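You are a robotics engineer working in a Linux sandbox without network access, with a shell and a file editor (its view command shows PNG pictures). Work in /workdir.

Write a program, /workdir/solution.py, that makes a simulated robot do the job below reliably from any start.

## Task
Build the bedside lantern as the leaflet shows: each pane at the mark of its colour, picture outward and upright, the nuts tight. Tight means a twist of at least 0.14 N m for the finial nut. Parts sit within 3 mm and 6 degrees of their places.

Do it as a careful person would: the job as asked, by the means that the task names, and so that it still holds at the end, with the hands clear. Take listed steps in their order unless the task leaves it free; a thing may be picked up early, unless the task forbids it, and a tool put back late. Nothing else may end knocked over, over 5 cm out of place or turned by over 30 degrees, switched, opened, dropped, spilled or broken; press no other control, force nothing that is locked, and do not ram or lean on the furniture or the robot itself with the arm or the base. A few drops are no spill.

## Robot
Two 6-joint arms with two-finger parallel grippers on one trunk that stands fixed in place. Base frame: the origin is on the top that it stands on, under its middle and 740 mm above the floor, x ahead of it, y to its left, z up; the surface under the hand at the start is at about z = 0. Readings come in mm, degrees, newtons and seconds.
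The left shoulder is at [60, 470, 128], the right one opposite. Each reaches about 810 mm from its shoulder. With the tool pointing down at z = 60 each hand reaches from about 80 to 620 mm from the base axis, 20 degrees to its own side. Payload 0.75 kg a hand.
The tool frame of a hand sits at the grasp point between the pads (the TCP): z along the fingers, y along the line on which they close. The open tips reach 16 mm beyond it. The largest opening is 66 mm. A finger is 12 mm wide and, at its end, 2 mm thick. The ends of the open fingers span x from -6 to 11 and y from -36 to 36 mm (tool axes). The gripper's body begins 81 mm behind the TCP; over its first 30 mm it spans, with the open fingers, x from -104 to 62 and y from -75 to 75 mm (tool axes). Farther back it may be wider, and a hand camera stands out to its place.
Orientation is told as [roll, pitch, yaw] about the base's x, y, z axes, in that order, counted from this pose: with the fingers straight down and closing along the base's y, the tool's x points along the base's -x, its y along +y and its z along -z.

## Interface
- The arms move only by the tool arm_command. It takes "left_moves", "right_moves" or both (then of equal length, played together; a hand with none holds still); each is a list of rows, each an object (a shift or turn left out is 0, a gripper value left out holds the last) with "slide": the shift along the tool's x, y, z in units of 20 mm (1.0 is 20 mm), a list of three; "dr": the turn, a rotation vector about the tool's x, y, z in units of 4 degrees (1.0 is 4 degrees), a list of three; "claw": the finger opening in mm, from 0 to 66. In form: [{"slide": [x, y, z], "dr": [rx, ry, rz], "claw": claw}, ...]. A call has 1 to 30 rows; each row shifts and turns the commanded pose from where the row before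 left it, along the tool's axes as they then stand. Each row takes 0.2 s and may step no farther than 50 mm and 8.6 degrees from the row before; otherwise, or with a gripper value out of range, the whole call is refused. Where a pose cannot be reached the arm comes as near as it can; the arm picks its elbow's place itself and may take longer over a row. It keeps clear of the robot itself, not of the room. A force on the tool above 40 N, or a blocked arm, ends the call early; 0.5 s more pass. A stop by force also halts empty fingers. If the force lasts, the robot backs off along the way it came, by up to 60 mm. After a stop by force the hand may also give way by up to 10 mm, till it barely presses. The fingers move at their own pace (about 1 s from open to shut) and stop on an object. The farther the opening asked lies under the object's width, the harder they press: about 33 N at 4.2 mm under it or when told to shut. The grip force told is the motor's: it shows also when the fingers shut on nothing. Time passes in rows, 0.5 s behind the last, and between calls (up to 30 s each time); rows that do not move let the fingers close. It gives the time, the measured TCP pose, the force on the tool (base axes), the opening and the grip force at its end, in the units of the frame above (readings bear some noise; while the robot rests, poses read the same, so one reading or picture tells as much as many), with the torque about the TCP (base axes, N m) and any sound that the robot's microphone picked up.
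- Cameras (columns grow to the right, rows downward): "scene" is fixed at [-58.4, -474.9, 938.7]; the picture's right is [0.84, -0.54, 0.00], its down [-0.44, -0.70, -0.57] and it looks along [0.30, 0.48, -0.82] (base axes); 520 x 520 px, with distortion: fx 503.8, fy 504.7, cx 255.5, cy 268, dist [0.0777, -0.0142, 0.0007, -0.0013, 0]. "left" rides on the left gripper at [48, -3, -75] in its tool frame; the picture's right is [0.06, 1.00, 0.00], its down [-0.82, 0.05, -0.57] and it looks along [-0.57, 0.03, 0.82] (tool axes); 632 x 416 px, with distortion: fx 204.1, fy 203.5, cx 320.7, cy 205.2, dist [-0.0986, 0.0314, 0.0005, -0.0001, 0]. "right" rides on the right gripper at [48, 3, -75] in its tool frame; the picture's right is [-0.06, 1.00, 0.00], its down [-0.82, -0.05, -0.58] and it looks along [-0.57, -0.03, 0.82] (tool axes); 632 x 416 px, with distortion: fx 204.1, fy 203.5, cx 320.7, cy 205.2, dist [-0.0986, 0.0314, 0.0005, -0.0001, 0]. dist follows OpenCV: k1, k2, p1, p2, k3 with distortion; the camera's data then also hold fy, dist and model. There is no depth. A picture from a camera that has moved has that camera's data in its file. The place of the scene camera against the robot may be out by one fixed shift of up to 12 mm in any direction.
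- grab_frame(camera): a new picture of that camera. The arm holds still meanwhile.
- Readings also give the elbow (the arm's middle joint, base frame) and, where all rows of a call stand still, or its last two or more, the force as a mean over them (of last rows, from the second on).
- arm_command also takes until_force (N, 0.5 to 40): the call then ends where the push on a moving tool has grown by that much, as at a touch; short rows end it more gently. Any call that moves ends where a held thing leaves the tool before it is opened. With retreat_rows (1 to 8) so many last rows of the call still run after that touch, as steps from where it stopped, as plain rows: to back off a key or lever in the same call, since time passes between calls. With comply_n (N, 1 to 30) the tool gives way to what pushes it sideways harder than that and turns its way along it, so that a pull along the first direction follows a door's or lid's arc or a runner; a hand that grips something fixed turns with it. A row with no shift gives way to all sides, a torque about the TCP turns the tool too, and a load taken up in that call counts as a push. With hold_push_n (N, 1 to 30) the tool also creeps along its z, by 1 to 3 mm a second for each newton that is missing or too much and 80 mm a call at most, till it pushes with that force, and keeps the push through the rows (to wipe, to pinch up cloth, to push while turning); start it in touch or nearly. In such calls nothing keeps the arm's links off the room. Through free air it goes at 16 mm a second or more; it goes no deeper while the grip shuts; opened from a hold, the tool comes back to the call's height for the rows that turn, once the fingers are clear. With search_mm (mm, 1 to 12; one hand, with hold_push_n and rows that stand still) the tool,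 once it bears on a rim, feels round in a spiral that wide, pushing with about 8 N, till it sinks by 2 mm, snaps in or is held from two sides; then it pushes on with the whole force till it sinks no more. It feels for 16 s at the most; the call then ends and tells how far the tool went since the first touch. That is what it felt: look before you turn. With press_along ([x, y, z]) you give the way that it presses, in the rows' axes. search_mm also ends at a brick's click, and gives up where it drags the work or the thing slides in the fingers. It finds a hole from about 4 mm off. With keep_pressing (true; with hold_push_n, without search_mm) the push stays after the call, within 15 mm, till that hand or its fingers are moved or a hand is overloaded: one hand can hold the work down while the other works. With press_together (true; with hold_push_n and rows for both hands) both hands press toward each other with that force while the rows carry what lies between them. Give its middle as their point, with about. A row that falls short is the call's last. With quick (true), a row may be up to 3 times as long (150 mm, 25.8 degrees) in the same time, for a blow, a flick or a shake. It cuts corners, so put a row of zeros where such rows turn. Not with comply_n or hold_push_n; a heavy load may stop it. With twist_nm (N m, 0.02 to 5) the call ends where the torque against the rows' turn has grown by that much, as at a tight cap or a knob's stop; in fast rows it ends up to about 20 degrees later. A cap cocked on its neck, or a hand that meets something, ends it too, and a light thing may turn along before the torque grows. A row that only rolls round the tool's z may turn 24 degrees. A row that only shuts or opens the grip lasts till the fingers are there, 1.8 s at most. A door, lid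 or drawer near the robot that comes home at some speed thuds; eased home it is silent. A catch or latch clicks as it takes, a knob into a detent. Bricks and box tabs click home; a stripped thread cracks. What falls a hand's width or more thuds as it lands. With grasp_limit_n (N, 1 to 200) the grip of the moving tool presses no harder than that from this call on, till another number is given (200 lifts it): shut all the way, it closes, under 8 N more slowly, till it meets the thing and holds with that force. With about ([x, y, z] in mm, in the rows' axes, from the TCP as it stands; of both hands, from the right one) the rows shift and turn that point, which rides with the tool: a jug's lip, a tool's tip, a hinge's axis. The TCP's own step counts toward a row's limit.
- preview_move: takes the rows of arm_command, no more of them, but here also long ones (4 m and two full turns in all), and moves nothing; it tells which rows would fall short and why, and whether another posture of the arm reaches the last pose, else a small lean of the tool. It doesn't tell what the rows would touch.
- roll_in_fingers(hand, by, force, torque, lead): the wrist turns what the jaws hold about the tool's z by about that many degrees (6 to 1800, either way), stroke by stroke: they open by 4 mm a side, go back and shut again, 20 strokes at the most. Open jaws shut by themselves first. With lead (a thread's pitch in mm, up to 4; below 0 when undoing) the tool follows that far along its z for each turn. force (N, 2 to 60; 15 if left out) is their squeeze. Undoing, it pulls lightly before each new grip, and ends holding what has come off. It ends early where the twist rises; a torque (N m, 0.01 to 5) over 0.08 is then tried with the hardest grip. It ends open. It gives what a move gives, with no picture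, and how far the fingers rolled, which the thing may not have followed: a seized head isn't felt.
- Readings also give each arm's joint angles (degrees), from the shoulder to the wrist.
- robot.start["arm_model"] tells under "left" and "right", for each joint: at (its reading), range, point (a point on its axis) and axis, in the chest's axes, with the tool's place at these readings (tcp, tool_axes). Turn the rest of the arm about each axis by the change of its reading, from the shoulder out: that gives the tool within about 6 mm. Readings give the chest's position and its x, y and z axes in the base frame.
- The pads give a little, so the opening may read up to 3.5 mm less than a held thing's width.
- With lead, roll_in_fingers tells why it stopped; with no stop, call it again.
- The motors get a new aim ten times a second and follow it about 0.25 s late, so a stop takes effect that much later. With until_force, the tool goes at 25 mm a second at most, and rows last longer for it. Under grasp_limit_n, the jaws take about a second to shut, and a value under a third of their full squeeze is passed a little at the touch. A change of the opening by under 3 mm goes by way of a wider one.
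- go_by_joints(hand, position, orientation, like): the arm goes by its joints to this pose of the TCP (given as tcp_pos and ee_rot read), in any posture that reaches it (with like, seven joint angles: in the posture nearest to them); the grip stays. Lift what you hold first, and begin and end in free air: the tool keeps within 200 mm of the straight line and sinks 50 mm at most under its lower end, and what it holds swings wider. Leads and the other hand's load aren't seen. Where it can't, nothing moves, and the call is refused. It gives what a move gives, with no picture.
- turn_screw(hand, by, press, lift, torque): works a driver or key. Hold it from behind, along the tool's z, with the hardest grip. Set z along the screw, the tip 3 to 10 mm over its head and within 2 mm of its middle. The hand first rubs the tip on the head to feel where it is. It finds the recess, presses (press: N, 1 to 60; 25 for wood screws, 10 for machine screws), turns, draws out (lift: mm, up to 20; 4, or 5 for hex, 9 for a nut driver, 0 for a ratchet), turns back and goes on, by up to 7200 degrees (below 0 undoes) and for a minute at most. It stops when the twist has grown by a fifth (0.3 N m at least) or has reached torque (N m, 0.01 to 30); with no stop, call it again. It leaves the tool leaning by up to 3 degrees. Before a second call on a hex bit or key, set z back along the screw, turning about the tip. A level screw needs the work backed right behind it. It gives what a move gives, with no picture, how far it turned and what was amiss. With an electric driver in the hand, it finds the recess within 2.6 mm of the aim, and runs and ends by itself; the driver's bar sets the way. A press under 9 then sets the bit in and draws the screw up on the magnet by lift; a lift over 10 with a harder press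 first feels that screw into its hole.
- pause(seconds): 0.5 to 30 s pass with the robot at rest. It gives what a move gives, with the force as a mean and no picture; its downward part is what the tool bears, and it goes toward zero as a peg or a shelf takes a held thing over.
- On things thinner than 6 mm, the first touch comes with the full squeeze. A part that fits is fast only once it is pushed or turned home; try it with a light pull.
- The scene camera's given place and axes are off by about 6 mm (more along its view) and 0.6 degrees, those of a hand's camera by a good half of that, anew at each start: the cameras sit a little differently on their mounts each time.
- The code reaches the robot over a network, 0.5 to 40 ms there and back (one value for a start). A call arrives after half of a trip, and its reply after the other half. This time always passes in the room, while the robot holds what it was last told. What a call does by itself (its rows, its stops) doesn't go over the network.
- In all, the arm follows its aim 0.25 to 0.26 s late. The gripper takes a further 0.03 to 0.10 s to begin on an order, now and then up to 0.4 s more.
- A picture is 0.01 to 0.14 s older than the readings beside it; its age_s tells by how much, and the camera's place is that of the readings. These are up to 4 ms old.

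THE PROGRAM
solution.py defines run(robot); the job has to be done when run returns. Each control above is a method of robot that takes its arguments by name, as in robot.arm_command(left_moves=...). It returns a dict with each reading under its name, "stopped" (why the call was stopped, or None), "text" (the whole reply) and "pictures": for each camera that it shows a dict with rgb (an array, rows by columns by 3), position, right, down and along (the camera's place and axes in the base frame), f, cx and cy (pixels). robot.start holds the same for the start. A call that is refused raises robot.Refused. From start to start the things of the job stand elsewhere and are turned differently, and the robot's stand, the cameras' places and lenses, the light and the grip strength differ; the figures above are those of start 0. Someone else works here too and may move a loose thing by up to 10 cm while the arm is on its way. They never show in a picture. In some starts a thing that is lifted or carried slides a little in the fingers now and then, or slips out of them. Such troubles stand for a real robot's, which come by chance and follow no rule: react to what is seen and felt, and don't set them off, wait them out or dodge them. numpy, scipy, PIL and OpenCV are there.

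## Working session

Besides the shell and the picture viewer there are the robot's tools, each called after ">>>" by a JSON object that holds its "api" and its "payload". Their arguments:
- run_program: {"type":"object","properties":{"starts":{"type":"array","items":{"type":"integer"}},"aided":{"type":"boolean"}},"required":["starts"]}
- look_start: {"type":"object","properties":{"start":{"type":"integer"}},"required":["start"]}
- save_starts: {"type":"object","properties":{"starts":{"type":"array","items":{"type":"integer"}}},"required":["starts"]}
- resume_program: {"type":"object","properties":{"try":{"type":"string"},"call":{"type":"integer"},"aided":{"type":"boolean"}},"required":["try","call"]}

Start 0 reads:
clock: 0.0
left_tcp_pos: [280.4, 215.4, 298.6]
left_ee_rot: [0.6, 0.5, -0.2]
left_contact_force: [-0.2, -0.2, 0.3]
left_moment: [0.01, 0.01, 0.01]
left_finger_gap: 66.1
left_grip_force: 0.0
left_joint angles: [49.1, -2.3, 0.0, 79.2, 0.0, 103.9, 48.9]
left_elbow: [91.0, 434.3, 430.2]
right_tcp_pos: [339.7, -92.7, 227.1]
right_ee_rot: [-0.8, 0.6, 0.3]
right_contact_force: [-0.2, 0.8, 0.0]
right_moment: [0.02, -0.04, 0.0]
right_finger_gap: 66.1
right_grip_force: 0.1
right_joint angles: [53.4, 24.2, 0.0, 56.3, 0.0, 100.5, 53.2]
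right_elbow: [166.0, -327.8, 377.0]
chest position: [0.1, 0.1, 128.0]
chest axes: [[1.0, 0.0004, 0.0], [-0.0004, 1.0, 0.0], [0.0, 0.0, 1.0]]
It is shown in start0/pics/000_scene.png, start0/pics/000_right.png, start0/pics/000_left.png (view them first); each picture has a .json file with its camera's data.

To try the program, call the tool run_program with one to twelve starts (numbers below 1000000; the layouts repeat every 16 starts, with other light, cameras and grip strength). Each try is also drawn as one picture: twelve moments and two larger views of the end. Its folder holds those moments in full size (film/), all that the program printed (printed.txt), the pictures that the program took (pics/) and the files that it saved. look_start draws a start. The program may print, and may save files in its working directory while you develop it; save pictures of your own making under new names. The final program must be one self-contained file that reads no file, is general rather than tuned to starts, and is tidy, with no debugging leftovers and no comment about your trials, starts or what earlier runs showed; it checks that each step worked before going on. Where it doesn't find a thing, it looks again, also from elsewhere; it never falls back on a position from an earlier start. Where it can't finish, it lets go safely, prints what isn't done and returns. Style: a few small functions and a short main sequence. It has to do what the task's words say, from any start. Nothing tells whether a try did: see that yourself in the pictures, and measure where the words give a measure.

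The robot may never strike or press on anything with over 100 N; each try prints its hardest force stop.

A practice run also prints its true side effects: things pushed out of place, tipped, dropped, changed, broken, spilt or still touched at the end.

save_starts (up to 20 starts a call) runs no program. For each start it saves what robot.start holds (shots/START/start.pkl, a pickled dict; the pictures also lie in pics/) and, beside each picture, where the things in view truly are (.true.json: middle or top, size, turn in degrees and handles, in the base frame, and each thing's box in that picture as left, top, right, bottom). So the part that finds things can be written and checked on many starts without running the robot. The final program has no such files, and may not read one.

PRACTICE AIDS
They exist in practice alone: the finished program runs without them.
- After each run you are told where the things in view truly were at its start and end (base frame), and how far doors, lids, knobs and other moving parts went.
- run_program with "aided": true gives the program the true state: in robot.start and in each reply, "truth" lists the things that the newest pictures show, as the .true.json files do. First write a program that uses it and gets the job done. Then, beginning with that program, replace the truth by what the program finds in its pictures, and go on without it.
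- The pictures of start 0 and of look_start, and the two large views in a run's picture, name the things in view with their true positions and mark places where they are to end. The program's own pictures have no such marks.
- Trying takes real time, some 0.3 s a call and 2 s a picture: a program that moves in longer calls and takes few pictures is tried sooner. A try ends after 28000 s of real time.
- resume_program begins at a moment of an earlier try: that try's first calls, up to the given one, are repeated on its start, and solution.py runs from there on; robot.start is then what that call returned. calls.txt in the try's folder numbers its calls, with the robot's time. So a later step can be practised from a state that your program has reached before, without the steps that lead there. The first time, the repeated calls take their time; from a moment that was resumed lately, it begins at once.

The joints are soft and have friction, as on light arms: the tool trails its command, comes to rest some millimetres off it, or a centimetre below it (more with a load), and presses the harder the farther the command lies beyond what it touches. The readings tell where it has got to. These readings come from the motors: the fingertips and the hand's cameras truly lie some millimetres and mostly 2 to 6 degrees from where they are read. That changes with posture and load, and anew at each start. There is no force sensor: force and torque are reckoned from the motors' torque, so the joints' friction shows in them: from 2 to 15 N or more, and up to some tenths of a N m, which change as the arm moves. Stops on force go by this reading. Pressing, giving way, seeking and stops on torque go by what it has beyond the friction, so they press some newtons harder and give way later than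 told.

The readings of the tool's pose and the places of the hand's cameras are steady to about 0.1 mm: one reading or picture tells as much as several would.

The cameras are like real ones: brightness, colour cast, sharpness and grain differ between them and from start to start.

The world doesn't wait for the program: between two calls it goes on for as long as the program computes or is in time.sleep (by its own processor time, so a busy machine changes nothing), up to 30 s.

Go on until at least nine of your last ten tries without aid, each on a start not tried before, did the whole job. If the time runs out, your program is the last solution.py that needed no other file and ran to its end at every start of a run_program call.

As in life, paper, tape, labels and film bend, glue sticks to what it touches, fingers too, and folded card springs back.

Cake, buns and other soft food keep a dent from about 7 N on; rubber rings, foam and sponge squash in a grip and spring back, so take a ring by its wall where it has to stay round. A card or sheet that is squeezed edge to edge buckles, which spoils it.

```bash
cd /workdir; ls -laR . | head -50; nproc; free -g; python3 -c "import cv2, numpy, scipy; print(cv2.__version__, numpy.__version__, scipy.__version__)"; for f in start0/pics/*.json; do echo $f; cat $f; echo; done
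```

```text
.:
total 16
drwxr-xr-x  4 agent agent 4096 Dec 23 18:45 .
drwxr-xr-x 22 root  root  4096 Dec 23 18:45 ..
drwxr-xr-x  2 agent agent 4096 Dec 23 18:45 pics
drwxr-xr-x  3 agent agent 4096 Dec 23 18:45 start0

./pics:
total 8
drwxr-xr-x 2 agent agent 4096 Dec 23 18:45 .
drwxr-xr-x 4 agent agent 4096 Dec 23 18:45 ..

./start0:
total 12
drwxr-xr-x 3 agent agent 4096 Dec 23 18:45 .
drwxr-xr-x 4 agent agent 4096 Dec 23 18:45 ..
drwxr-xr-x 2 agent agent 4096 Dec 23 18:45 pics

./start0/pics:
total 1172
drwxr-xr-x 2 agent agent   4096 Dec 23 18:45 .
drwxr-xr-x 3 agent agent   4096 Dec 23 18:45 ..
-rw-r--r-- 1 agent agent    274 Jan  1  1970 000_left.json
-rw-r--r-- 1 agent agent 381836 Jan  1  1970 000_left.png
-rw-r--r-- 1 agent agent    276 Jan  1  1970 000_right.json
-rw-r--r-- 1 agent agent 399426 Jan  1  1970 000_right.png
-rw-r--r-- 1 agent agent    273 Jan  1  1970 000_scene.json
-rw-r--r-- 1 agent agent 392368 Jan  1  1970 000_scene.png
2
               total        used        free      shared  buff/cache   available
Mem:               3           0           3           0           0           3
Swap:              0           0           0
4.12.0 2.3.5 1.16.1
start0/pics/000_left.json
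{"position": [233.2, 212.0, 373.2], "right": [-0.0577, 0.9983, 0.0108], "down": [0.8219, 0.0414, 0.5681], "along": [0.5667, 0.0416, -0.8228], "f": 204.1, "cx": 320.7, "cy": 205.2, "fy": 203.5, "dist": [-0.0986, 0.0314, 0.0005, -0.0001, 0], "model": "radial", "age_s": 0.027}
start0/pics/000_right.json
{"position": [292.5, -88.8, 301.7], "right": [0.0545, 0.9984, -0.0146], "down": [0.8227, -0.0366, 0.5673], "along": [0.5658, -0.0429, -0.8234], "f": 204.1, "cx": 320.7, "cy": 205.2, "fy": 203.5, "dist": [-0.0986, 0.0314, 0.0005, -0.0001, 0], "model": "radial", "age_s": 0.027}
start0/pics/000_scene.json
{"position": [-58.4, -474.9, 938.7], "right": [0.8448, -0.535, 0.0], "down": [-0.4411, -0.6964, -0.566], "along": [0.3029, 0.4782, -0.8244], "f": 503.8, "cx": 255.5, "cy": 268.0, "fy": 504.7, "dist": [0.0777, -0.0142, 0.0007, -0.0013, 0], "model": "radial", "age_s": 0.069}
```

View /workdir/start0/pics/000_scene.png

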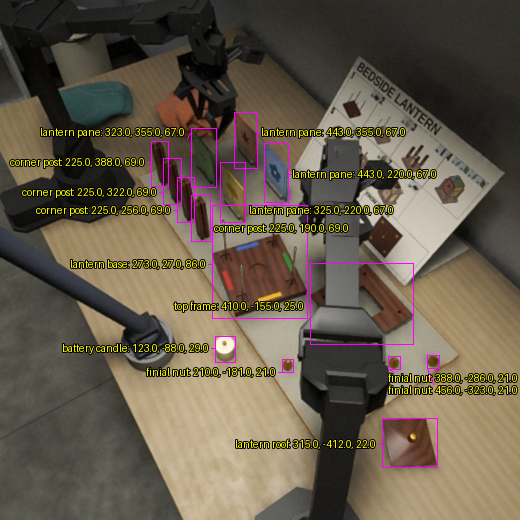

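View /workdir/start0/pics/000_right.png

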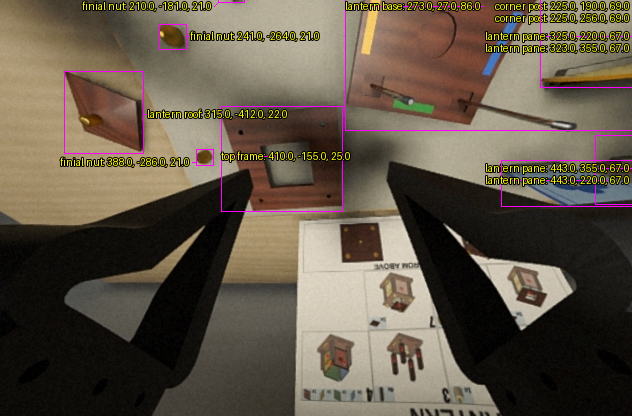

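View /workdir/start0/pics/000_left.png

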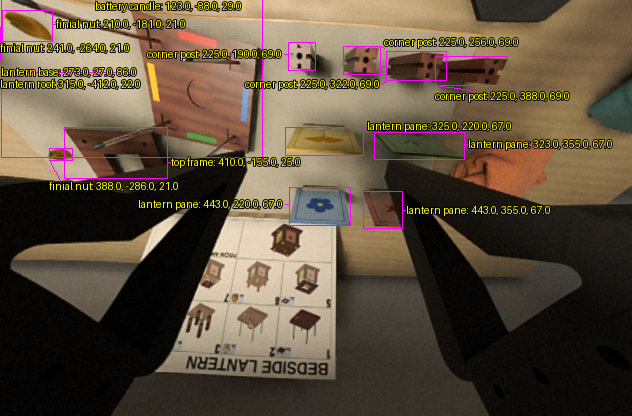

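>>> {"api": "save_starts", "payload": {"starts": [0,1,2,3,4,5,6,7,8,9,10,11,12,13,14,15]}}

```text
shots/0: start.pkl, pics/000_scene.true.json, pics/000_right.true.json, pics/000_left.true.json
shots/1: start.pkl, pics/000_scene.true.json, pics/000_right.true.json, pics/000_left.true.json
shots/2: start.pkl, pics/000_scene.true.json, pics/000_right.true.json, pics/000_left.true.json
shots/3: start.pkl, pics/000_scene.true.json, pics/000_right.true.json, pics/000_left.true.json
shots/4: start.pkl, pics/000_scene.true.json, pics/000_right.true.json, pics/000_left.true.json
shots/5: start.pkl, pics/000_scene.true.json, pics/000_right.true.json, pics/000_left.true.json
shots/6: start.pkl, pics/000_scene.true.json, pics/000_right.true.json, pics/000_left.true.json
shots/7: start.pkl, pics/000_scene.true.json, pics/000_right.true.json, pics/000_left.true.json
shots/8: start.pkl, pics/000_scene.true.json, pics/000_right.true.json, pics/000_left.true.json
shots/9: start.pkl, pics/000_scene.true.json, pics/000_right.true.json, pics/000_left.true.json
shots/10: start.pkl, pics/000_scene.true.json, pics/000_right.true.json, pics/000_left.true.json
shots/11: start.pkl, pics/000_scene.true.json, pics/000_right.true.json, pics/000_left.true.json
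shots/12: start.pkl, pics/000_scene.true.json, pics/000_right.true.json, pics/000_left.true.json
shots/13: start.pkl, pics/000_scene.true.json, pics/000_right.true.json, pics/000_left.true.json
shots/14: start.pkl, pics/000_scene.true.json, pics/000_right.true.json, pics/000_left.true.json
shots/15: start.pkl, pics/000_scene.true.json, pics/000_right.true.json, pics/000_left.true.json
```

>>> {"api": "look_start", "payload": {"start": 1}}

```text
clock: 0.0
left_tcp_pos: [286.5, 304.4, 321.1]
left_ee_rot: [0.3, 0.7, -0.1]
left_contact_force: [-0.1, 0.7, -0.5]
left_moment: [-0.02, -0.02, 0.01]
left_finger_gap: 66.0
left_grip_force: 0.0
left_joint angles: [36.0, -11.9, 0.0, 85.1, 0.2, 107.7, 36.0]
left_elbow: [57.1, 471.9, 434.1]
right_tcp_pos: [395.4, -469.9, 203.6]
right_ee_rot: [-0.1, 0.8, 0.0]
right_contact_force: [0.3, -0.8, -0.1]
right_moment: [-0.02, 0.01, -0.04]
right_finger_gap: 66.0
right_grip_force: 0.1
right_joint angles: [0.1, -3.8, 0.0, 99.2, -0.1, 85.4, 0.0]
right_elbow: [100.0, -469.9, 431.0]
chest position: [-0.1, 0.1, 128.0]
chest axes: [[1.0, 0.0, 0.0], [0.0, 1.0, 0.0], [0.0, 0.0, 1.0]]
pictures: runs/002_start1/pics/000_scene.png, runs/002_start1/pics/000_right.png, runs/002_start1/pics/000_left.png
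```

```bash
cd /workdir; ls shots/0 shots/0/pics; python3 -c "
import json,pickle
t=json.load(open('shots/0/pics/000_scene.true.json'))
print(type(t))
for x in (t if isinstance(t,list) else t.items()): print(x)
s=pickle.load(open('shots/0/start.pkl','rb'))
for k,v in s.items():
    if k=='pictures':
        for c,p in v.items(): print(c,{a:(b.shape if hasattr(b,'shape') and b.ndim>1 else b) for a,b in p.items()})
    else: print(k,v)
"
```

```text
shots/0:
pics
start.pkl

shots/0/pics:
000_left.json
000_left.png
000_left.true.json
000_right.json
000_right.png
000_right.true.json
000_scene.json
000_scene.png
000_scene.true.json
<class 'dict'>
('time_s', 0.0)
('things', [{'name': 'lantern base', 'centre': [273.0, 27.0, 86.0], 'size': [160.0, 160.0, 154.0], 'yaw': -102.0, 'tilt': 0, 'foot_top_z': [9.0, 163.0], 'box': [212, 205, 307, 318]}, {'name': 'battery candle', 'centre': [123.0, -88.0, 29.0], 'size': [38.0, 38.0, 58.0], 'yaw': -31.0, 'tilt': 0, 'foot_top_z': [0.0, 58.0], 'box': [215, 336, 235, 362]}, {'name': 'corner post', 'centre': [225.0, 190.0, 69.0], 'size': [22.0, 22.0, 120.0], 'yaw': -90.0, 'tilt': 0, 'foot_top_z': [9.0, 129.0], 'box': [191, 195, 210, 241]}, {'name': 'corner post', 'centre': [225.0, 256.0, 69.0], 'size': [22.0, 22.0, 120.0], 'yaw': -90.0, 'tilt': 0, 'foot_top_z': [9.0, 129.0], 'box': [177, 177, 194, 222]}, {'name': 'corner post', 'centre': [225.0, 322.0, 69.0], 'size': [22.0, 22.0, 120.0], 'yaw': -90.0, 'tilt': 0, 'foot_top_z': [9.0, 129.0], 'box': [163, 158, 181, 204]}, {'name': 'corner post', 'centre': [225.0, 388.0, 69.0], 'size': [22.0, 22.0, 120.0], 'yaw': -90.0, 'tilt': 0, 'foot_top_z': [9.0, 129.0], 'box': [151, 141, 168, 186]}, {'name': 'lantern pane', 'centre': [443.0, 355.0, 67.0], 'size': [96.0, 3.0, 115.0], 'yaw': -90.0, 'tilt': 2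, 'foot_top_z': [9.0, 124.0], 'box': [234, 112, 257, 168]}, {'name': 'lantern pane', 'centre': [325.0, 220.0, 67.0], 'size': [96.0, 3.0, 115.0], 'yaw': -90.0, 'tilt': 0, 'foot_top_z': [9.0, 124.0], 'box': [220, 162, 245, 222]}, {'name': 'lantern pane', 'centre': [323.0, 355.0, 67.0], 'size': [96.0, 3.0, 115.0], 'yaw': -90.0, 'tilt': 2, 'foot_top_z': [9.0, 124.0], 'box': [191, 128, 216, 187]}, {'name': 'lantern pane', 'centre': [443.0, 220.0, 67.0], 'size': [96.0, 3.0, 115.0], 'yaw': -90.0, 'tilt': 2, 'foot_top_z': [9.0, 124.0], 'box': [264, 143, 288, 202]}, {'name': 'top frame', 'centre': [410.0, -155.0, 25.0], 'size': [150.0, 150.0, 8.0], 'yaw': -90.0, 'tilt': 0, 'foot_top_z': [21.0, 29.0], 'box': [310, 263, 413, 344]}, {'name': 'lantern roof', 'centre': [315.0, -412.0, 22.0], 'size': [80.0, 80.0, 44.0], 'yaw': -30.0, 'tilt': 0, 'foot_top_z': [0.0, 44.0], 'box': [382, 418, 437, 467]}, {'name': 'finial nut', 'centre': [210.0, -181.0, 21.0], 'size': [20.0, 20.0, 24.0], 'yaw': 118.0, 'tilt': 0, 'foot_top_z': [9.0, 33.0], 'box': [282, 359, 293, 372]}, {'name': 'finial nut', 'centre': [241.0, -264.0, 21.0], 'size': [20.0, 20.0, 24.0], 'yaw': 110.0, 'tilt': 0, 'foot_top_z': [9.0, 33.0]}, {'name': 'finial nut', 'centre': [388.0, -286.0, 21.0], 'size': [20.0, 20.0, 24.0], 'yaw': -164.0, 'tilt': 0, 'foot_top_z': [9.0, 33.0], 'box': [388, 356, 400, 369]}, {'name': 'finial nut', 'centre': [456.0, -323.0, 21.0], 'size': [20.0, 20.0, 24.0], 'yaw': 27.0, 'tilt': 0, 'foot_top_z': [9.0, 33.0], 'box': [427, 355, 439, 368]}])
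stopped None
text clock: 0.0
left_tcp_pos: [280.4, 215.4, 298.6]
left_ee_rot: [0.6, 0.5, -0.2]
left_contact_force: [-0.2, -0.2, 0.3]
left_moment: [0.01, 0.01, 0.01]
left_finger_gap: 66.1
left_grip_force: 0.0
left_joint angles: [49.1, -2.3, 0.0, 79.2, 0.0, 103.9, 48.9]
left_elbow: [91.0, 434.3, 430.2]
right_tcp_pos: [339.7, -92.7, 227.1]
right_ee_rot: [-0.8, 0.6, 0.3]
right_contact_force: [-0.2, 0.8, 0.0]
right_moment: [0.02, -0.04, 0.0]
right_finger_gap: 66.1
right_grip_force: 0.1
right_joint angles: [53.4, 24.2, 0.0, 56.3, 0.0, 100.5, 53.2]
right_elbow: [166.0, -327.8, 377.0]
chest position: [0.1, 0.1, 128.0]
chest axes: [[1.0, 0.0004, 0.0], [-0.0004, 1.0, 0.0], [0.0, 0.0, 1.0]]
clock 0.0
left_tcp_pos [280.4, 215.4, 298.6]
left_ee_rot [0.6, 0.5, -0.2]
left_contact_force [-0.2, -0.2, 0.3]
left_moment [0.01, 0.01, 0.01]
left_finger_gap 66.1
left_grip_force 0.0
left_joint angles [49.1, -2.3, 0.0, 79.2, 0.0, 103.9, 48.9]
left_elbow [91.0, 434.3, 430.2]
right_tcp_pos [339.7, -92.7, 227.1]
right_ee_rot [-0.8, 0.6, 0.3]
right_contact_force [-0.2, 0.8, 0.0]
right_moment [0.02, -0.04, 0.0]
right_finger_gap 66.1
right_grip_force 0.1
right_joint angles [53.4, 24.2, 0.0, 56.3, 0.0, 100.5, 53.2]
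right_elbow [166.0, -327.8, 377.0]
chest position [0.1, 0.1, 128.0]
chest axes [[1.0, 0.0004, 0.0], [-0.0004, 1.0, 0.0], [0.0, 0.0, 1.0]]
scene {'position': array([ -58.4, -474.9,  938.7]), 'right': array([ 0.8448, -0.535 ,  0.    ]), 'down': array([-0.4411, -0.6964, -0.566 ]), 'along': array([ 0.3029,  0.4782, -0.8244]), 'f': 503.8, 'cx': 255.5, 'cy': 268.0, 'fy': 504.7, 'dist': array([ 0.0777, -0.0142,  0.0007, -0.0013,  0.    ]), 'model': 'radial', 'age_s': 0.069, 'rgb': (520, 520, 3)}
right {'position': array([292.5, -88.8, 301.7]), 'right': array([ 0.0545,  0.9984, -0.0146]), 'down': array([ 0.8227, -0.0366,  0.5673]), 'along': array([ 0.5658, -0.0429, -0.8234]), 'f': 204.1, 'cx': 320.7, 'cy': 205.2, 'fy': 203.5, 'dist': array([-0.0986,  0.0314,  0.0005, -0.0001,  0.    ]), 'model': 'radial', 'age_s': 0.027, 'rgb': (416, 632, 3)}
left {'position': array([233.2, 212. , 373.2]), 'right': array([-0.0577,  0.9983,  0.0108]), 'down': array([0.8219, 0.0414, 0.5681]), 'along': array([ 0.5667,  0.0416, -0.8228]), 'f': 204.1, 'cx': 320.7, 'cy': 205.2, 'fy': 203.5, 'dist': array([-0.0986,  0.0314,  0.0005, -0.0001,  0.    ]), 'model': 'radial', 'age_s': 0.027, 'rgb': (416, 632, 3)}
arm_model {'left': {'at': [49.1, -2.34, 0.0, 79.19, 0.03, 103.93, 48.89], 'range': [[-175.0, 175.0], [-104.0, 70.0], [0.0, 0.0], [2.0, 178.0], [-175.0, 175.0], [-105.0, 126.0], [-175.0, 175.0]], 'point': [[60.0, 470.0, -48.0], [60.0, 470.0, 0.0], [60.0, 470.0, 0.0], [91.0, 434.3, 302.2], [218.5, 287.0, 347.7], [282.2, 213.4, 370.4], [281.2, 214.5, 265.7]], 'axis': [[0.0, 0.0, -1.0], [0.7559, 0.6547, 0.0], [0.0, 0.0, 0.0], [0.7559, 0.6547, 0.0], [-0.6375, 0.7361, -0.2274], [0.756, 0.6546, -0.0006], [0.0095, -0.01, 0.9999]], 'slides': [False, False, False, False, False, False, False], 'tcp': [280.4,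 215.4, 170.7], 'tool_axes': [[-1.0, 0.0031, 0.0087], [0.0032, 0.9999, 0.01], [-0.0087, 0.01, -0.9999]]}, 'right': {'at': [53.44, 24.2, 0.0, 56.33, 0.02, 100.48, 53.16], 'range': [[-175.0, 175.0], [-104.0, 70.0], [0.0, 0.0], [2.0, 178.0], [-175.0, 175.0], [-105.0, 126.0], [-175.0, 175.0]], 'point': [[60.0, -470.0, -48.0], [60.0, -470.0, 0.0], [60.0, -470.0, 0.0], [165.6, -327.6, 249.3], [283.1, -169.1, 282.2], [341.9, -89.9, 298.6], [340.7, -91.4, 193.9]], 'axis': [[0.0, 0.0, 1.0], [-0.8033, 0.5956, 0.0], [0.0, 0.0, 0.0], [-0.8033, 0.5956, 0.0], [0.5875, 0.7923, 0.1645], [-0.8033, 0.5956, 0.0003], [-0.0108, -0.0141, -0.9998]], 'slides': [False, False, False, False, False, False, False], 'tcp': [339.8, -92.7, 98.9], 'tool_axes': [[-0.9999, -0.0041, 0.01], [-0.0043, 0.9999, -0.014], [-0.01, -0.0141, -0.9999]]}}
```

View /workdir/runs/002_start1/pics/000_scene.png

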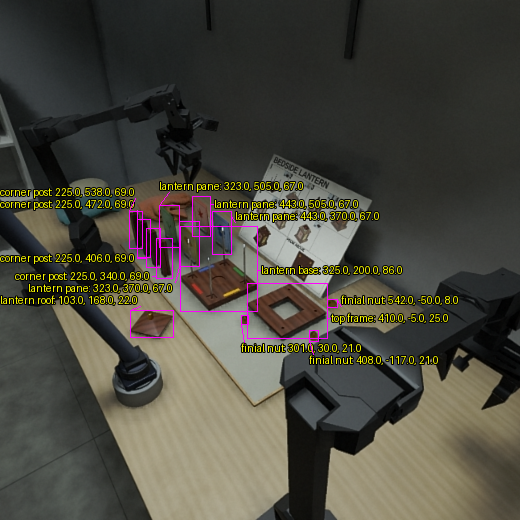

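```bash
cd /workdir; cat > /tmp/ls.py <<'E'
import json,pickle,numpy as np,cv2
ims=[]
for i in range(16):
    s=pickle.load(open(f'shots/{i}/start.pkl','rb'))
    T={}
    for c in ['scene','left','right']:
        for x in json.load(open(f'shots/{i}/pics/000_{c}.true.json'))['things']:
            T[(x['name'],tuple(x['centre']))]=x
    print('START',i,s['left_tcp_pos'],s['right_tcp_pos'],'cam',s['pictures']['scene']['position'],s['pictures']['scene']['along'],s['pictures']['scene']['f'],s['pictures']['left']['f'],s['pictures']['scene']['rgb'].shape,s['pictures']['left']['rgb'].shape, s['arm_model']['left']['point'][1], s['chest position'])
    byn={}
    for k,x in sorted(T.items()): byn.setdefault(x['name'],[]).append(x)
    for n,l in byn.items(): print('   ',n,l[0]['size'],[(tuple(int(v) for v in x['centre']),int(x['yaw']),x['tilt']) for x in l])
    ims.append(s['pictures']['scene']['rgb'])
for k in range(4):
    m=np.vstack([np.hstack(ims[k*4+j*2:k*4+j*2+2]) for j in range(2)])
    cv2.imwrite(f'/tmp/sc{k}.png',m[...,::-1])
E
python3 /tmp/ls.py
```

```text
START 0 [280.4, 215.4, 298.6] [339.7, -92.7, 227.1] cam [ -58.4 -474.9  938.7] [ 0.3029  0.4782 -0.8244] 503.8 204.1 (520, 520, 3) (416, 632, 3) [60.0, 470.0, 0.0] [0.1, 0.1, 128.0]
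    battery candle [38.0, 38.0, 58.0] [((123, -88, 29), -31, 0)]
    corner post [22.0, 22.0, 120.0] [((225, 190, 69), -90, 0), ((225, 256, 69), -90, 0), ((225, 322, 69), -90, 0), ((225, 388, 69), -90, 0)]
    finial nut [20.0, 20.0, 24.0] [((210, -181, 21), 118, 0), ((241, -264, 21), 110, 0), ((388, -286, 21), -164, 0), ((456, -323, 21), 27, 0)]
    lantern base [160.0, 160.0, 154.0] [((273, 27, 86), -102, 0)]
    lantern pane [96.0, 3.0, 115.0] [((323, 355, 67), -90, 2), ((325, 220, 67), -90, 0), ((443, 220, 67), -90, 2), ((443, 355, 67), -90, 2)]
    lantern roof [80.0, 80.0, 44.0] [((315, -412, 22), -30, 0)]
    top frame [150.0, 150.0, 8.0] [((410, -155, 25), -90, 0)]
START 1 [286.5, 304.4, 321.1] [395.4, -469.9, 203.6] cam [-142.4 -639.3  758. ] [ 0.4705  0.6676 -0.577 ] 409.6 204.1 (520, 520, 3) (416, 632, 3) [60.0, 470.0, 0.0] [-0.1, 0.1, 128.0]
    battery candle [38.0, 38.0, 58.0] [((315, -246, 29), 33, 0)]
    corner post [22.0, 22.0, 120.0] [((225, 340, 69), -90, 0), ((225, 406, 69), -90, 0), ((225, 472, 69), -90, 0), ((225, 538, 69), -90, 0)]
    finial nut [20.0, 20.0, 24.0] [((301, 30, 21), 74, 0), ((353, -135, 21), 90, 0), ((408, -117, 21), 10, 0), ((542, -50, 8), -76, 116)]
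    lantern base [160.0, 160.0, 154.0] [((325, 200, 86), -90, 0)]
    lantern pane [96.0, 3.0, 115.0] [((323, 370, 67), -90, 2), ((323, 505, 67), -90, 2), ((443, 370, 67), -90, 2), ((443, 505, 67), -90, 2)]
    lantern roof [80.0, 80.0, 44.0] [((103, 168, 22), -52, 0)]
    top frame [150.0, 150.0, 8.0] [((410, -5, 25), -90, 0)]
START 2 [299.3, 188.3, 270.6] [341.2, -90.5, 227.5] cam [-450.  -814.4  826.2] [ 0.5594  0.627  -0.5422] 623.2 204.1 (520, 520, 3) (416, 632, 3) [60.0, 470.0, 0.0] [-0.1, -0.1, 128.1]
    battery candle [38.0, 38.0, 58.0] [((130, -212, 19), -87, 90)]
    corner post [22.0, 22.0, 120.0] [((225, 190, 69), -90, 0), ((225, 256, 69), -90, 0), ((225, 322, 69), -90, 0), ((225, 388, 69), -90, 0)]
    finial nut [20.0, 20.0, 24.0] [((229, -255, 21), -77, 0), ((297, -249, 21), -168, 0), ((411, -285, 21), 90, 0), ((469, -285, 21), 90, 0)]
    lantern base [160.0, 160.0, 154.0] [((261, 15, 86), -180, 0)]
    lantern pane [96.0, 3.0, 115.0] [((323, 355, 67), -90, 2), ((325, 220, 67), -90, 0), ((443, 220, 67), -90, 2), ((443, 355, 67), -90, 2)]
    lantern roof [80.0, 80.0, 44.0] [((399, -357, 28), -93, 11)]
    top frame [150.0, 150.0, 8.0] [((410, -155, 25), -90, 0)]
START 3 [360.3, 210.8, 227.1] [272.6, -94.3, 280.7] cam [-1216.2 -2030.3  1558.1] [ 0.5404  0.683  -0.4914] 701.7 204.1 (520, 520, 3) (416, 632, 3) [60.0, 470.0, 0.0] [0.0, 0.1, 128.2]
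    battery candle [38.0, 38.0, 58.0] [((89, 22, 29), 42, 0)]
    corner post [22.0, 22.0, 120.0] [((225, 140, 69), -90, 0), ((225, 206, 69), -90, 0), ((225, 272, 69), -90, 0), ((225, 338, 69), -90, 0)]
    finial nut [20.0, 20.0, 24.0] [((301, -251, 21), -34, 0), ((329, -373, 21), 90, 0), ((411, -335, 21), 90, 0), ((535, -275, 12), -44, 0)]
    lantern base [160.0, 160.0, 154.0] [((325, 0, 86), -90, 0)]
    lantern pane [96.0, 3.0, 115.0] [((323, 170, 67), -90, 2), ((323, 305, 67), -90, 2), ((443, 170, 67), -90, 2), ((443, 305, 67), -90, 2)]
    lantern roof [80.0, 80.0, 44.0] [((526, -431, 22), -60, 0)]
    top frame [150.0, 150.0, 8.0] [((410, -205, 25), -90, 0)]
START 4 [339.4, 95.2, 226.3] [311.5, -166.0, 227.6] cam [-507.2 -987.6 1366.9] [ 0.4569  0.5421 -0.7053] 701.7 204.1 (520, 520, 3) (416, 632, 3) [60.0, 470.0, 0.0] [-0.1, -0.0, 127.9]
    battery candle [38.0, 38.0, 58.0] [((133, 72, 19), -95, 90)]
    corner post [22.0, 22.0, 120.0] [((225, 140, 69), -90, 0), ((225, 206, 69), -90, 0), ((225, 272, 69), -90, 0), ((225, 338, 69), -90, 0)]
    finial nut [20.0, 20.0, 24.0] [((203, -369, 21), -92, 0), ((325, -311, 21), -91, 0), ((391, -382, 21), -77, 0), ((499, -415, 8), -44, 116)]
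    lantern base [160.0, 160.0, 154.0] [((325, 0, 86), -90, 0)]
    lantern pane [96.0, 3.0, 115.0] [((323, 170, 67), -90, 2), ((323, 305, 67), -90, 2), ((443, 170, 67), -90, 2), ((443, 305, 67), -90, 2)]
    lantern roof [80.0, 80.0, 44.0] [((147, -217, 27), -177, 9)]
    top frame [150.0, 150.0, 8.0] [((410, -205, 25), -90, 0)]
START 5 [368.0, 255.8, 252.7] [285.5, -41.8, 263.4] cam [-299.  -981.1 1334.4] [ 0.3041  0.6126 -0.7296] 701.7 204.1 (520, 520, 3) (416, 632, 3) [60.0, 470.0, 0.0] [0.1, 0.0, 128.1]
    battery candle [38.0, 38.0, 58.0] [((407, 43, 38), 131, 0)]
    corner post [22.0, 22.0, 120.0] [((175, 190, 69), -90, 0), ((175, 256, 69), -90, 0), ((175, 322, 69), -90, 0), ((175, 388, 69), -90, 0)]
    finial nut [20.0, 20.0, 24.0] [((240, -331, 21), -67, 0), ((261, -212, 21), 178, 0), ((426, -276, 21), -156, 0), ((489, -186, 12), 91, 0)]
    lantern base [160.0, 160.0, 154.0] [((275, 50, 86), -90, 0)]
    lantern pane [96.0, 3.0, 115.0] [((273, 220, 67), -90, 2), ((273, 355, 67), -90, 2), ((393, 220, 67), -90, 2), ((393, 355, 67), -90, 2)]
    lantern roof [80.0, 80.0, 44.0] [((137, -148, 31), 48, 0)]
    top frame [150.0, 150.0, 8.0] [((360, -155, 25), -90, 0)]
START 6 [362.6, 206.3, 227.8] [312.5, -162.8, 228.4] cam [-521.2 -943.8  471.5] [ 0.6454  0.7237 -0.2446] 626.9 204.1 (520, 520, 3) (416, 632, 3) [60.0, 470.0, 0.0] [-0.1, 0.1, 128.1]
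    battery candle [38.0, 38.0, 58.0] [((454, 53, 38), -115, 0)]
    corner post [22.0, 22.0, 120.0] [((225, 140, 69), -90, 0), ((225, 206, 69), -90, 0), ((225, 272, 69), -90, 0), ((225, 338, 69), -90, 0)]
    finial nut [20.0, 20.0, 24.0] [((327, -368, 21), -174, 0), ((399, -341, 21), 96, 0), ((469, -378, 21), -145, 0), ((537, -277, 12), -114, 0)]
    lantern base [160.0, 160.0, 154.0] [((264, 8, 86), 165, 0)]
    lantern pane [96.0, 3.0, 115.0] [((323, 305, 67), -90, 2), ((325, 170, 67), -90, 0), ((443, 170, 67), -90, 2), ((443, 305, 67), -90, 2)]
    lantern roof [80.0, 80.0, 44.0] [((214, -297, 31), 95, 0)]
    top frame [150.0, 150.0, 8.0] [((410, -205, 25), -90, 0)]
START 7 [326.6, 132.7, 227.6] [331.3, -119.5, 249.8] cam [-262.  -648.4  677.7] [ 0.4835  0.6414 -0.5957] 424.0 204.1 (520, 520, 3) (416, 632, 3) [60.0, 470.0, 0.0] [-0.0, -0.1, 128.0]
    battery candle [38.0, 38.0, 58.0] [((305, -451, 29), -153, 0)]
    corner post [22.0, 22.0, 120.0] [((125, 140, 69), -90, 0), ((125, 206, 69), -90, 0), ((125, 272, 69), -90, 0), ((125, 338, 69), -90, 0)]
    finial nut [20.0, 20.0, 24.0] [((149, -351, 21), 11, 0), ((254, -372, 21), -67, 0), ((311, -335, 21), 90, 0), ((506, -262, 12), 16, 0)]
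    lantern base [160.0, 160.0, 154.0] [((244, -11, 86), -78, 0)]
    lantern pane [96.0, 3.0, 115.0] [((223, 305, 67), -90, 2), ((225, 170, 67), -90, 0), ((343, 170, 67), -90, 2), ((343, 305, 67), -90, 2)]
    lantern roof [80.0, 80.0, 44.0] [((18, -128, 22), -159, 0)]
    top frame [150.0, 150.0, 8.0] [((310, -205, 25), -90, 0)]
START 8 [317.2, 154.3, 228.2] [336.5, -105.0, 227.3] cam [-279.6 -718.3 1100.9] [ 0.401   0.539  -0.7407] 670.8 204.1 (520, 520, 3) (416, 632, 3) [60.0, 470.0, 0.0] [-0.0, 0.1, 127.9]
    battery candle [38.0, 38.0, 58.0] [((204, -30, 38), 102, 0)]
    corner post [22.0, 22.0, 120.0] [((225, 190, 69), -90, 0), ((225, 256, 69), -90, 0), ((225, 322, 69), -90, 0), ((225, 388, 69), -90, 0)]
    finial nut [20.0, 20.0, 24.0] [((241, -288, 21), -135, 0), ((314, -293, 21), 140, 0), ((413, -316, 21), 48, 0), ((491, -327, 21), 33, 0)]
    lantern base [160.0, 160.0, 154.0] [((352, 33, 86), 101, 0)]
    lantern pane [96.0, 3.0, 115.0] [((323, 355, 67), -90, 2), ((325, 220, 67), -90, 0), ((443, 220, 67), -90, 2), ((443, 355, 67), -90, 2)]
    lantern roof [80.0, 80.0, 44.0] [((221, -413, 22), -89, 0)]
    top frame [150.0, 150.0, 8.0] [((410, -155, 25), -90, 0)]
START 9 [321.2, 145.2, 253.1] [319.4, -149.1, 226.9] cam [ -760.3 -1079.7  1077.2] [ 0.6107  0.583  -0.5359] 701.7 204.1 (520, 520, 3) (416, 632, 3) [60.0, 470.0, 0.0] [0.1, 0.2, 128.0]
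    battery candle [38.0, 38.0, 58.0] [((291, -123, 38), -58, 0)]
    corner post [22.0, 22.0, 120.0] [((225, 140, 69), -90, 0), ((225, 206, 69), -90, 0), ((225, 272, 69), -90, 0), ((225, 338, 69), -90, 0)]
    finial nut [20.0, 20.0, 24.0] [((230, -331, 21), -36, 0), ((396, -319, 21), -4, 0), ((464, -335, 21), -175, 0), ((525, -388, 12), -100, 0)]
    lantern base [160.0, 160.0, 154.0] [((325, 0, 86), -90, 0)]
    lantern pane [96.0, 3.0, 115.0] [((323, 170, 67), -90, 2), ((323, 305, 67), -90, 2), ((443, 170, 67), -90, 2), ((443, 305, 67), -90, 2)]
    lantern roof [80.0, 80.0, 44.0] [((415, -466, 22), -2, 0)]
    top frame [150.0, 150.0, 8.0] [((410, -205, 25), -90, 0)]
START 10 [319.7, 150.3, 278.8] [324.7, -137.6, 227.8] cam [  64.5 -681.3  803.5] [ 0.223   0.6658 -0.7121] 522.5 204.1 (520, 520, 3) (416, 632, 3) [60.0, 470.0, 0.0] [-0.1, 0.0, 128.1]
    battery candle [38.0, 38.0, 58.0] [((154, -48, 33), 116, 17)]
    corner post [22.0, 22.0, 120.0] [((225, 140, 69), -90, 0), ((225, 206, 69), -90, 0), ((225, 272, 69), -90, 0), ((225, 338, 69), -90, 0)]
    finial nut [20.0, 20.0, 24.0] [((335, -331, 21), 67, 0), ((379, -380, 21), -180, 0), ((482, -336, 21), 45, 0), ((498, -384, 21), -85, 0)]
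    lantern base [160.0, 160.0, 154.0] [((381, -13, 86), 72, 0)]
    lantern pane [96.0, 3.0, 115.0] [((323, 305, 67), -90, 2), ((325, 170, 67), -90, 0), ((443, 170, 67), -90, 2), ((443, 305, 67), -90, 2)]
    lantern roof [80.0, 80.0, 44.0] [((205, -317, 31), 150, 0)]
    top frame [150.0, 150.0, 8.0] [((410, -205, 25), -90, 0)]
START 11 [331.0, 121.0, 226.9] [319.7, -149.0, 226.7] cam [-281.4 -746.6 1028. ] [ 0.4312  0.5801 -0.691 ] 669.7 204.1 (520, 520, 3) (416, 632, 3) [60.0, 470.0, 0.0] [0.2, -0.0, 128.1]
    battery candle [38.0, 38.0, 58.0] [((464, 73, 38), 148, 0)]
    corner post [22.0, 22.0, 120.0] [((225, 140, 69), -90, 0), ((225, 206, 69), -90, 0), ((225, 272, 69), -90, 0), ((225, 338, 69), -90, 0)]
    finial nut [20.0, 20.0, 24.0] [((250, -321, 21), -82, 0), ((323, -374, 21), 23, 0), ((364, -346, 21), 179, 0), ((450, -364, 21), -139, 0)]
    lantern base [160.0, 160.0, 154.0] [((325, 0, 86), -90, 0)]
    lantern pane [96.0, 3.0, 115.0] [((323, 170, 67), -90, 2), ((323, 305, 67), -90, 2), ((443, 170, 67), -90, 2), ((443, 305, 67), -90, 2)]
    lantern roof [80.0, 80.0, 44.0] [((115, -74, 22), -7, 0)]
    top frame [150.0, 150.0, 8.0] [((410, -205, 25), -90, 0)]
START 12 [315.5, 158.8, 254.2] [396.3, -470.9, 250.6] cam [ -597.4 -1095.3  1277.1] [ 0.4809  0.5945 -0.6444] 701.7 204.1 (520, 520, 3) (416, 632, 3) [60.0, 470.0, 0.0] [0.1, -0.1, 128.1]
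    corner post [22.0, 22.0, 120.0] [((125, 140, 69), -90, 0), ((125, 206, 69), -90, 0), ((125, 272, 69), -90, 0), ((125, 338, 69), -90, 0)]
    finial nut [20.0, 20.0, 24.0] [((192, -375, 21), 10, 0), ((259, -314, 21), -45, 0), ((353, -340, 21), 169, 0), ((437, -286, 12), -140, 0)]
    lantern base [160.0, 160.0, 154.0] [((225, 0, 86), -90, 0)]
    lantern pane [96.0, 3.0, 115.0] [((223, 170, 67), -90, 2), ((223, 305, 67), -90, 2), ((343, 170, 67), -90, 2), ((343, 305, 67), -90, 2)]
    lantern project board [780.0, 340.0, 21.0] [((245, 0, 11), -90, 0)]
    lantern roof [80.0, 80.0, 44.0] [((512, -374, 22), 154, 0)]
    top frame [150.0, 150.0, 8.0] [((310, -205, 25), -90, 0)]
START 13 [325.4, 135.6, 227.9] [327.0, -131.4, 227.5] cam [-243.  -533.4  730.3] [ 0.5452  0.5523 -0.6306] 453.0 204.1 (520, 520, 3) (416, 632, 3) [60.0, 470.0, 0.0] [-0.1, 0.1, 128.0]
    battery candle [38.0, 38.0, 58.0] [((411, -52, 38), -98, 0)]
    corner post [22.0, 22.0, 120.0] [((225, 140, 69), -90, 0), ((225, 206, 69), -90, 0), ((225, 272, 69), -90, 0), ((225, 338, 69), -90, 0)]
    finial nut [20.0, 20.0, 24.0] [((295, -288, 21), 106, 0), ((379, -365, 21), -84, 0), ((542, -278, 8), -36, 116), ((596, -282, 12), 84, 0)]
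    lantern base [160.0, 160.0, 154.0] [((173, -7, 84), 69, 4)]
    lantern pane [96.0, 3.0, 115.0] [((323, 305, 67), -90, 2), ((325, 170, 67), -90, 0), ((443, 170, 67), -90, 2), ((443, 305, 67), -90, 2)]
    lantern roof [80.0, 80.0, 44.0] [((271, -422, 27), -94, 8)]
    top frame [150.0, 150.0, 8.0] [((410, -205, 25), -90, 0)]
START 14 [333.0, 116.2, 261.8] [327.7, -129.2, 255.7] cam [-402.   946.1 1367.8] [ 0.3961 -0.5639 -0.7247] 701.7 204.1 (520, 520, 3) (416, 632, 3) [60.0, 470.0, 0.0] [0.0, 0.0, 128.0]
    battery candle [38.0, 38.0, 58.0] [((483, 54, 38), -8, 0)]
    corner post [22.0, 22.0, 120.0] [((225, 140, 69), -90, 0), ((225, 206, 69), -90, 0), ((225, 272, 69), -90, 0), ((225, 338, 69), -90, 0)]
    finial nut [20.0, 20.0, 24.0] [((273, -303, 21), -149, 0), ((375, -370, 21), 171, 0), ((424, -327, 21), 110, 0), ((460, -384, 21), -178, 0)]
    lantern base [160.0, 160.0, 154.0] [((202, 0, 86), 152, 0)]
    lantern pane [96.0, 3.0, 115.0] [((323, 305, 67), -90, 2), ((325, 170, 67), -90, 0), ((443, 170, 67), -90, 2), ((443, 305, 67), -90, 2)]
    lantern roof [80.0, 80.0, 44.0] [((182, -294, 31), 101, 0)]
    top frame [150.0, 150.0, 8.0] [((410, -205, 25), -90, 0)]
START 15 [320.9, 145.5, 227.6] [323.3, -141.0, 277.0] cam [-343.8 -727.1 1129.6] [ 0.4737  0.5049 -0.7215] 623.3 204.1 (520, 520, 3) (416, 632, 3) [60.0, 470.0, 0.0] [0.0, -0.1, 128.0]
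    battery candle [38.0, 38.0, 58.0] [((364, -2, 38), 96, 0)]
    corner post [22.0, 22.0, 120.0] [((225, 140, 69), -90, 0), ((225, 206, 69), -90, 0), ((225, 272, 69), -90, 0), ((225, 338, 69), -90, 0)]
    finial nut [20.0, 20.0, 24.0] [((273, -352, 21), 178, 0), ((312, -389, 21), -42, 0), ((384, -317, 21), 110, 0), ((500, -375, 21), 159, 0)]
    lantern base [160.0, 160.0, 154.0] [((194, 8, 85), -65, 2)]
    lantern pane [96.0, 3.0, 115.0] [((323, 305, 67), -90, 2), ((325, 170, 67), -90, 0), ((443, 170, 67), -90, 2), ((443, 305, 67), -90, 2)]
    lantern roof [80.0, 80.0, 44.0] [((420, -429, 27), 159, 7)]
    top frame [150.0, 150.0, 8.0] [((410, -205, 25), -90, 0)]
```

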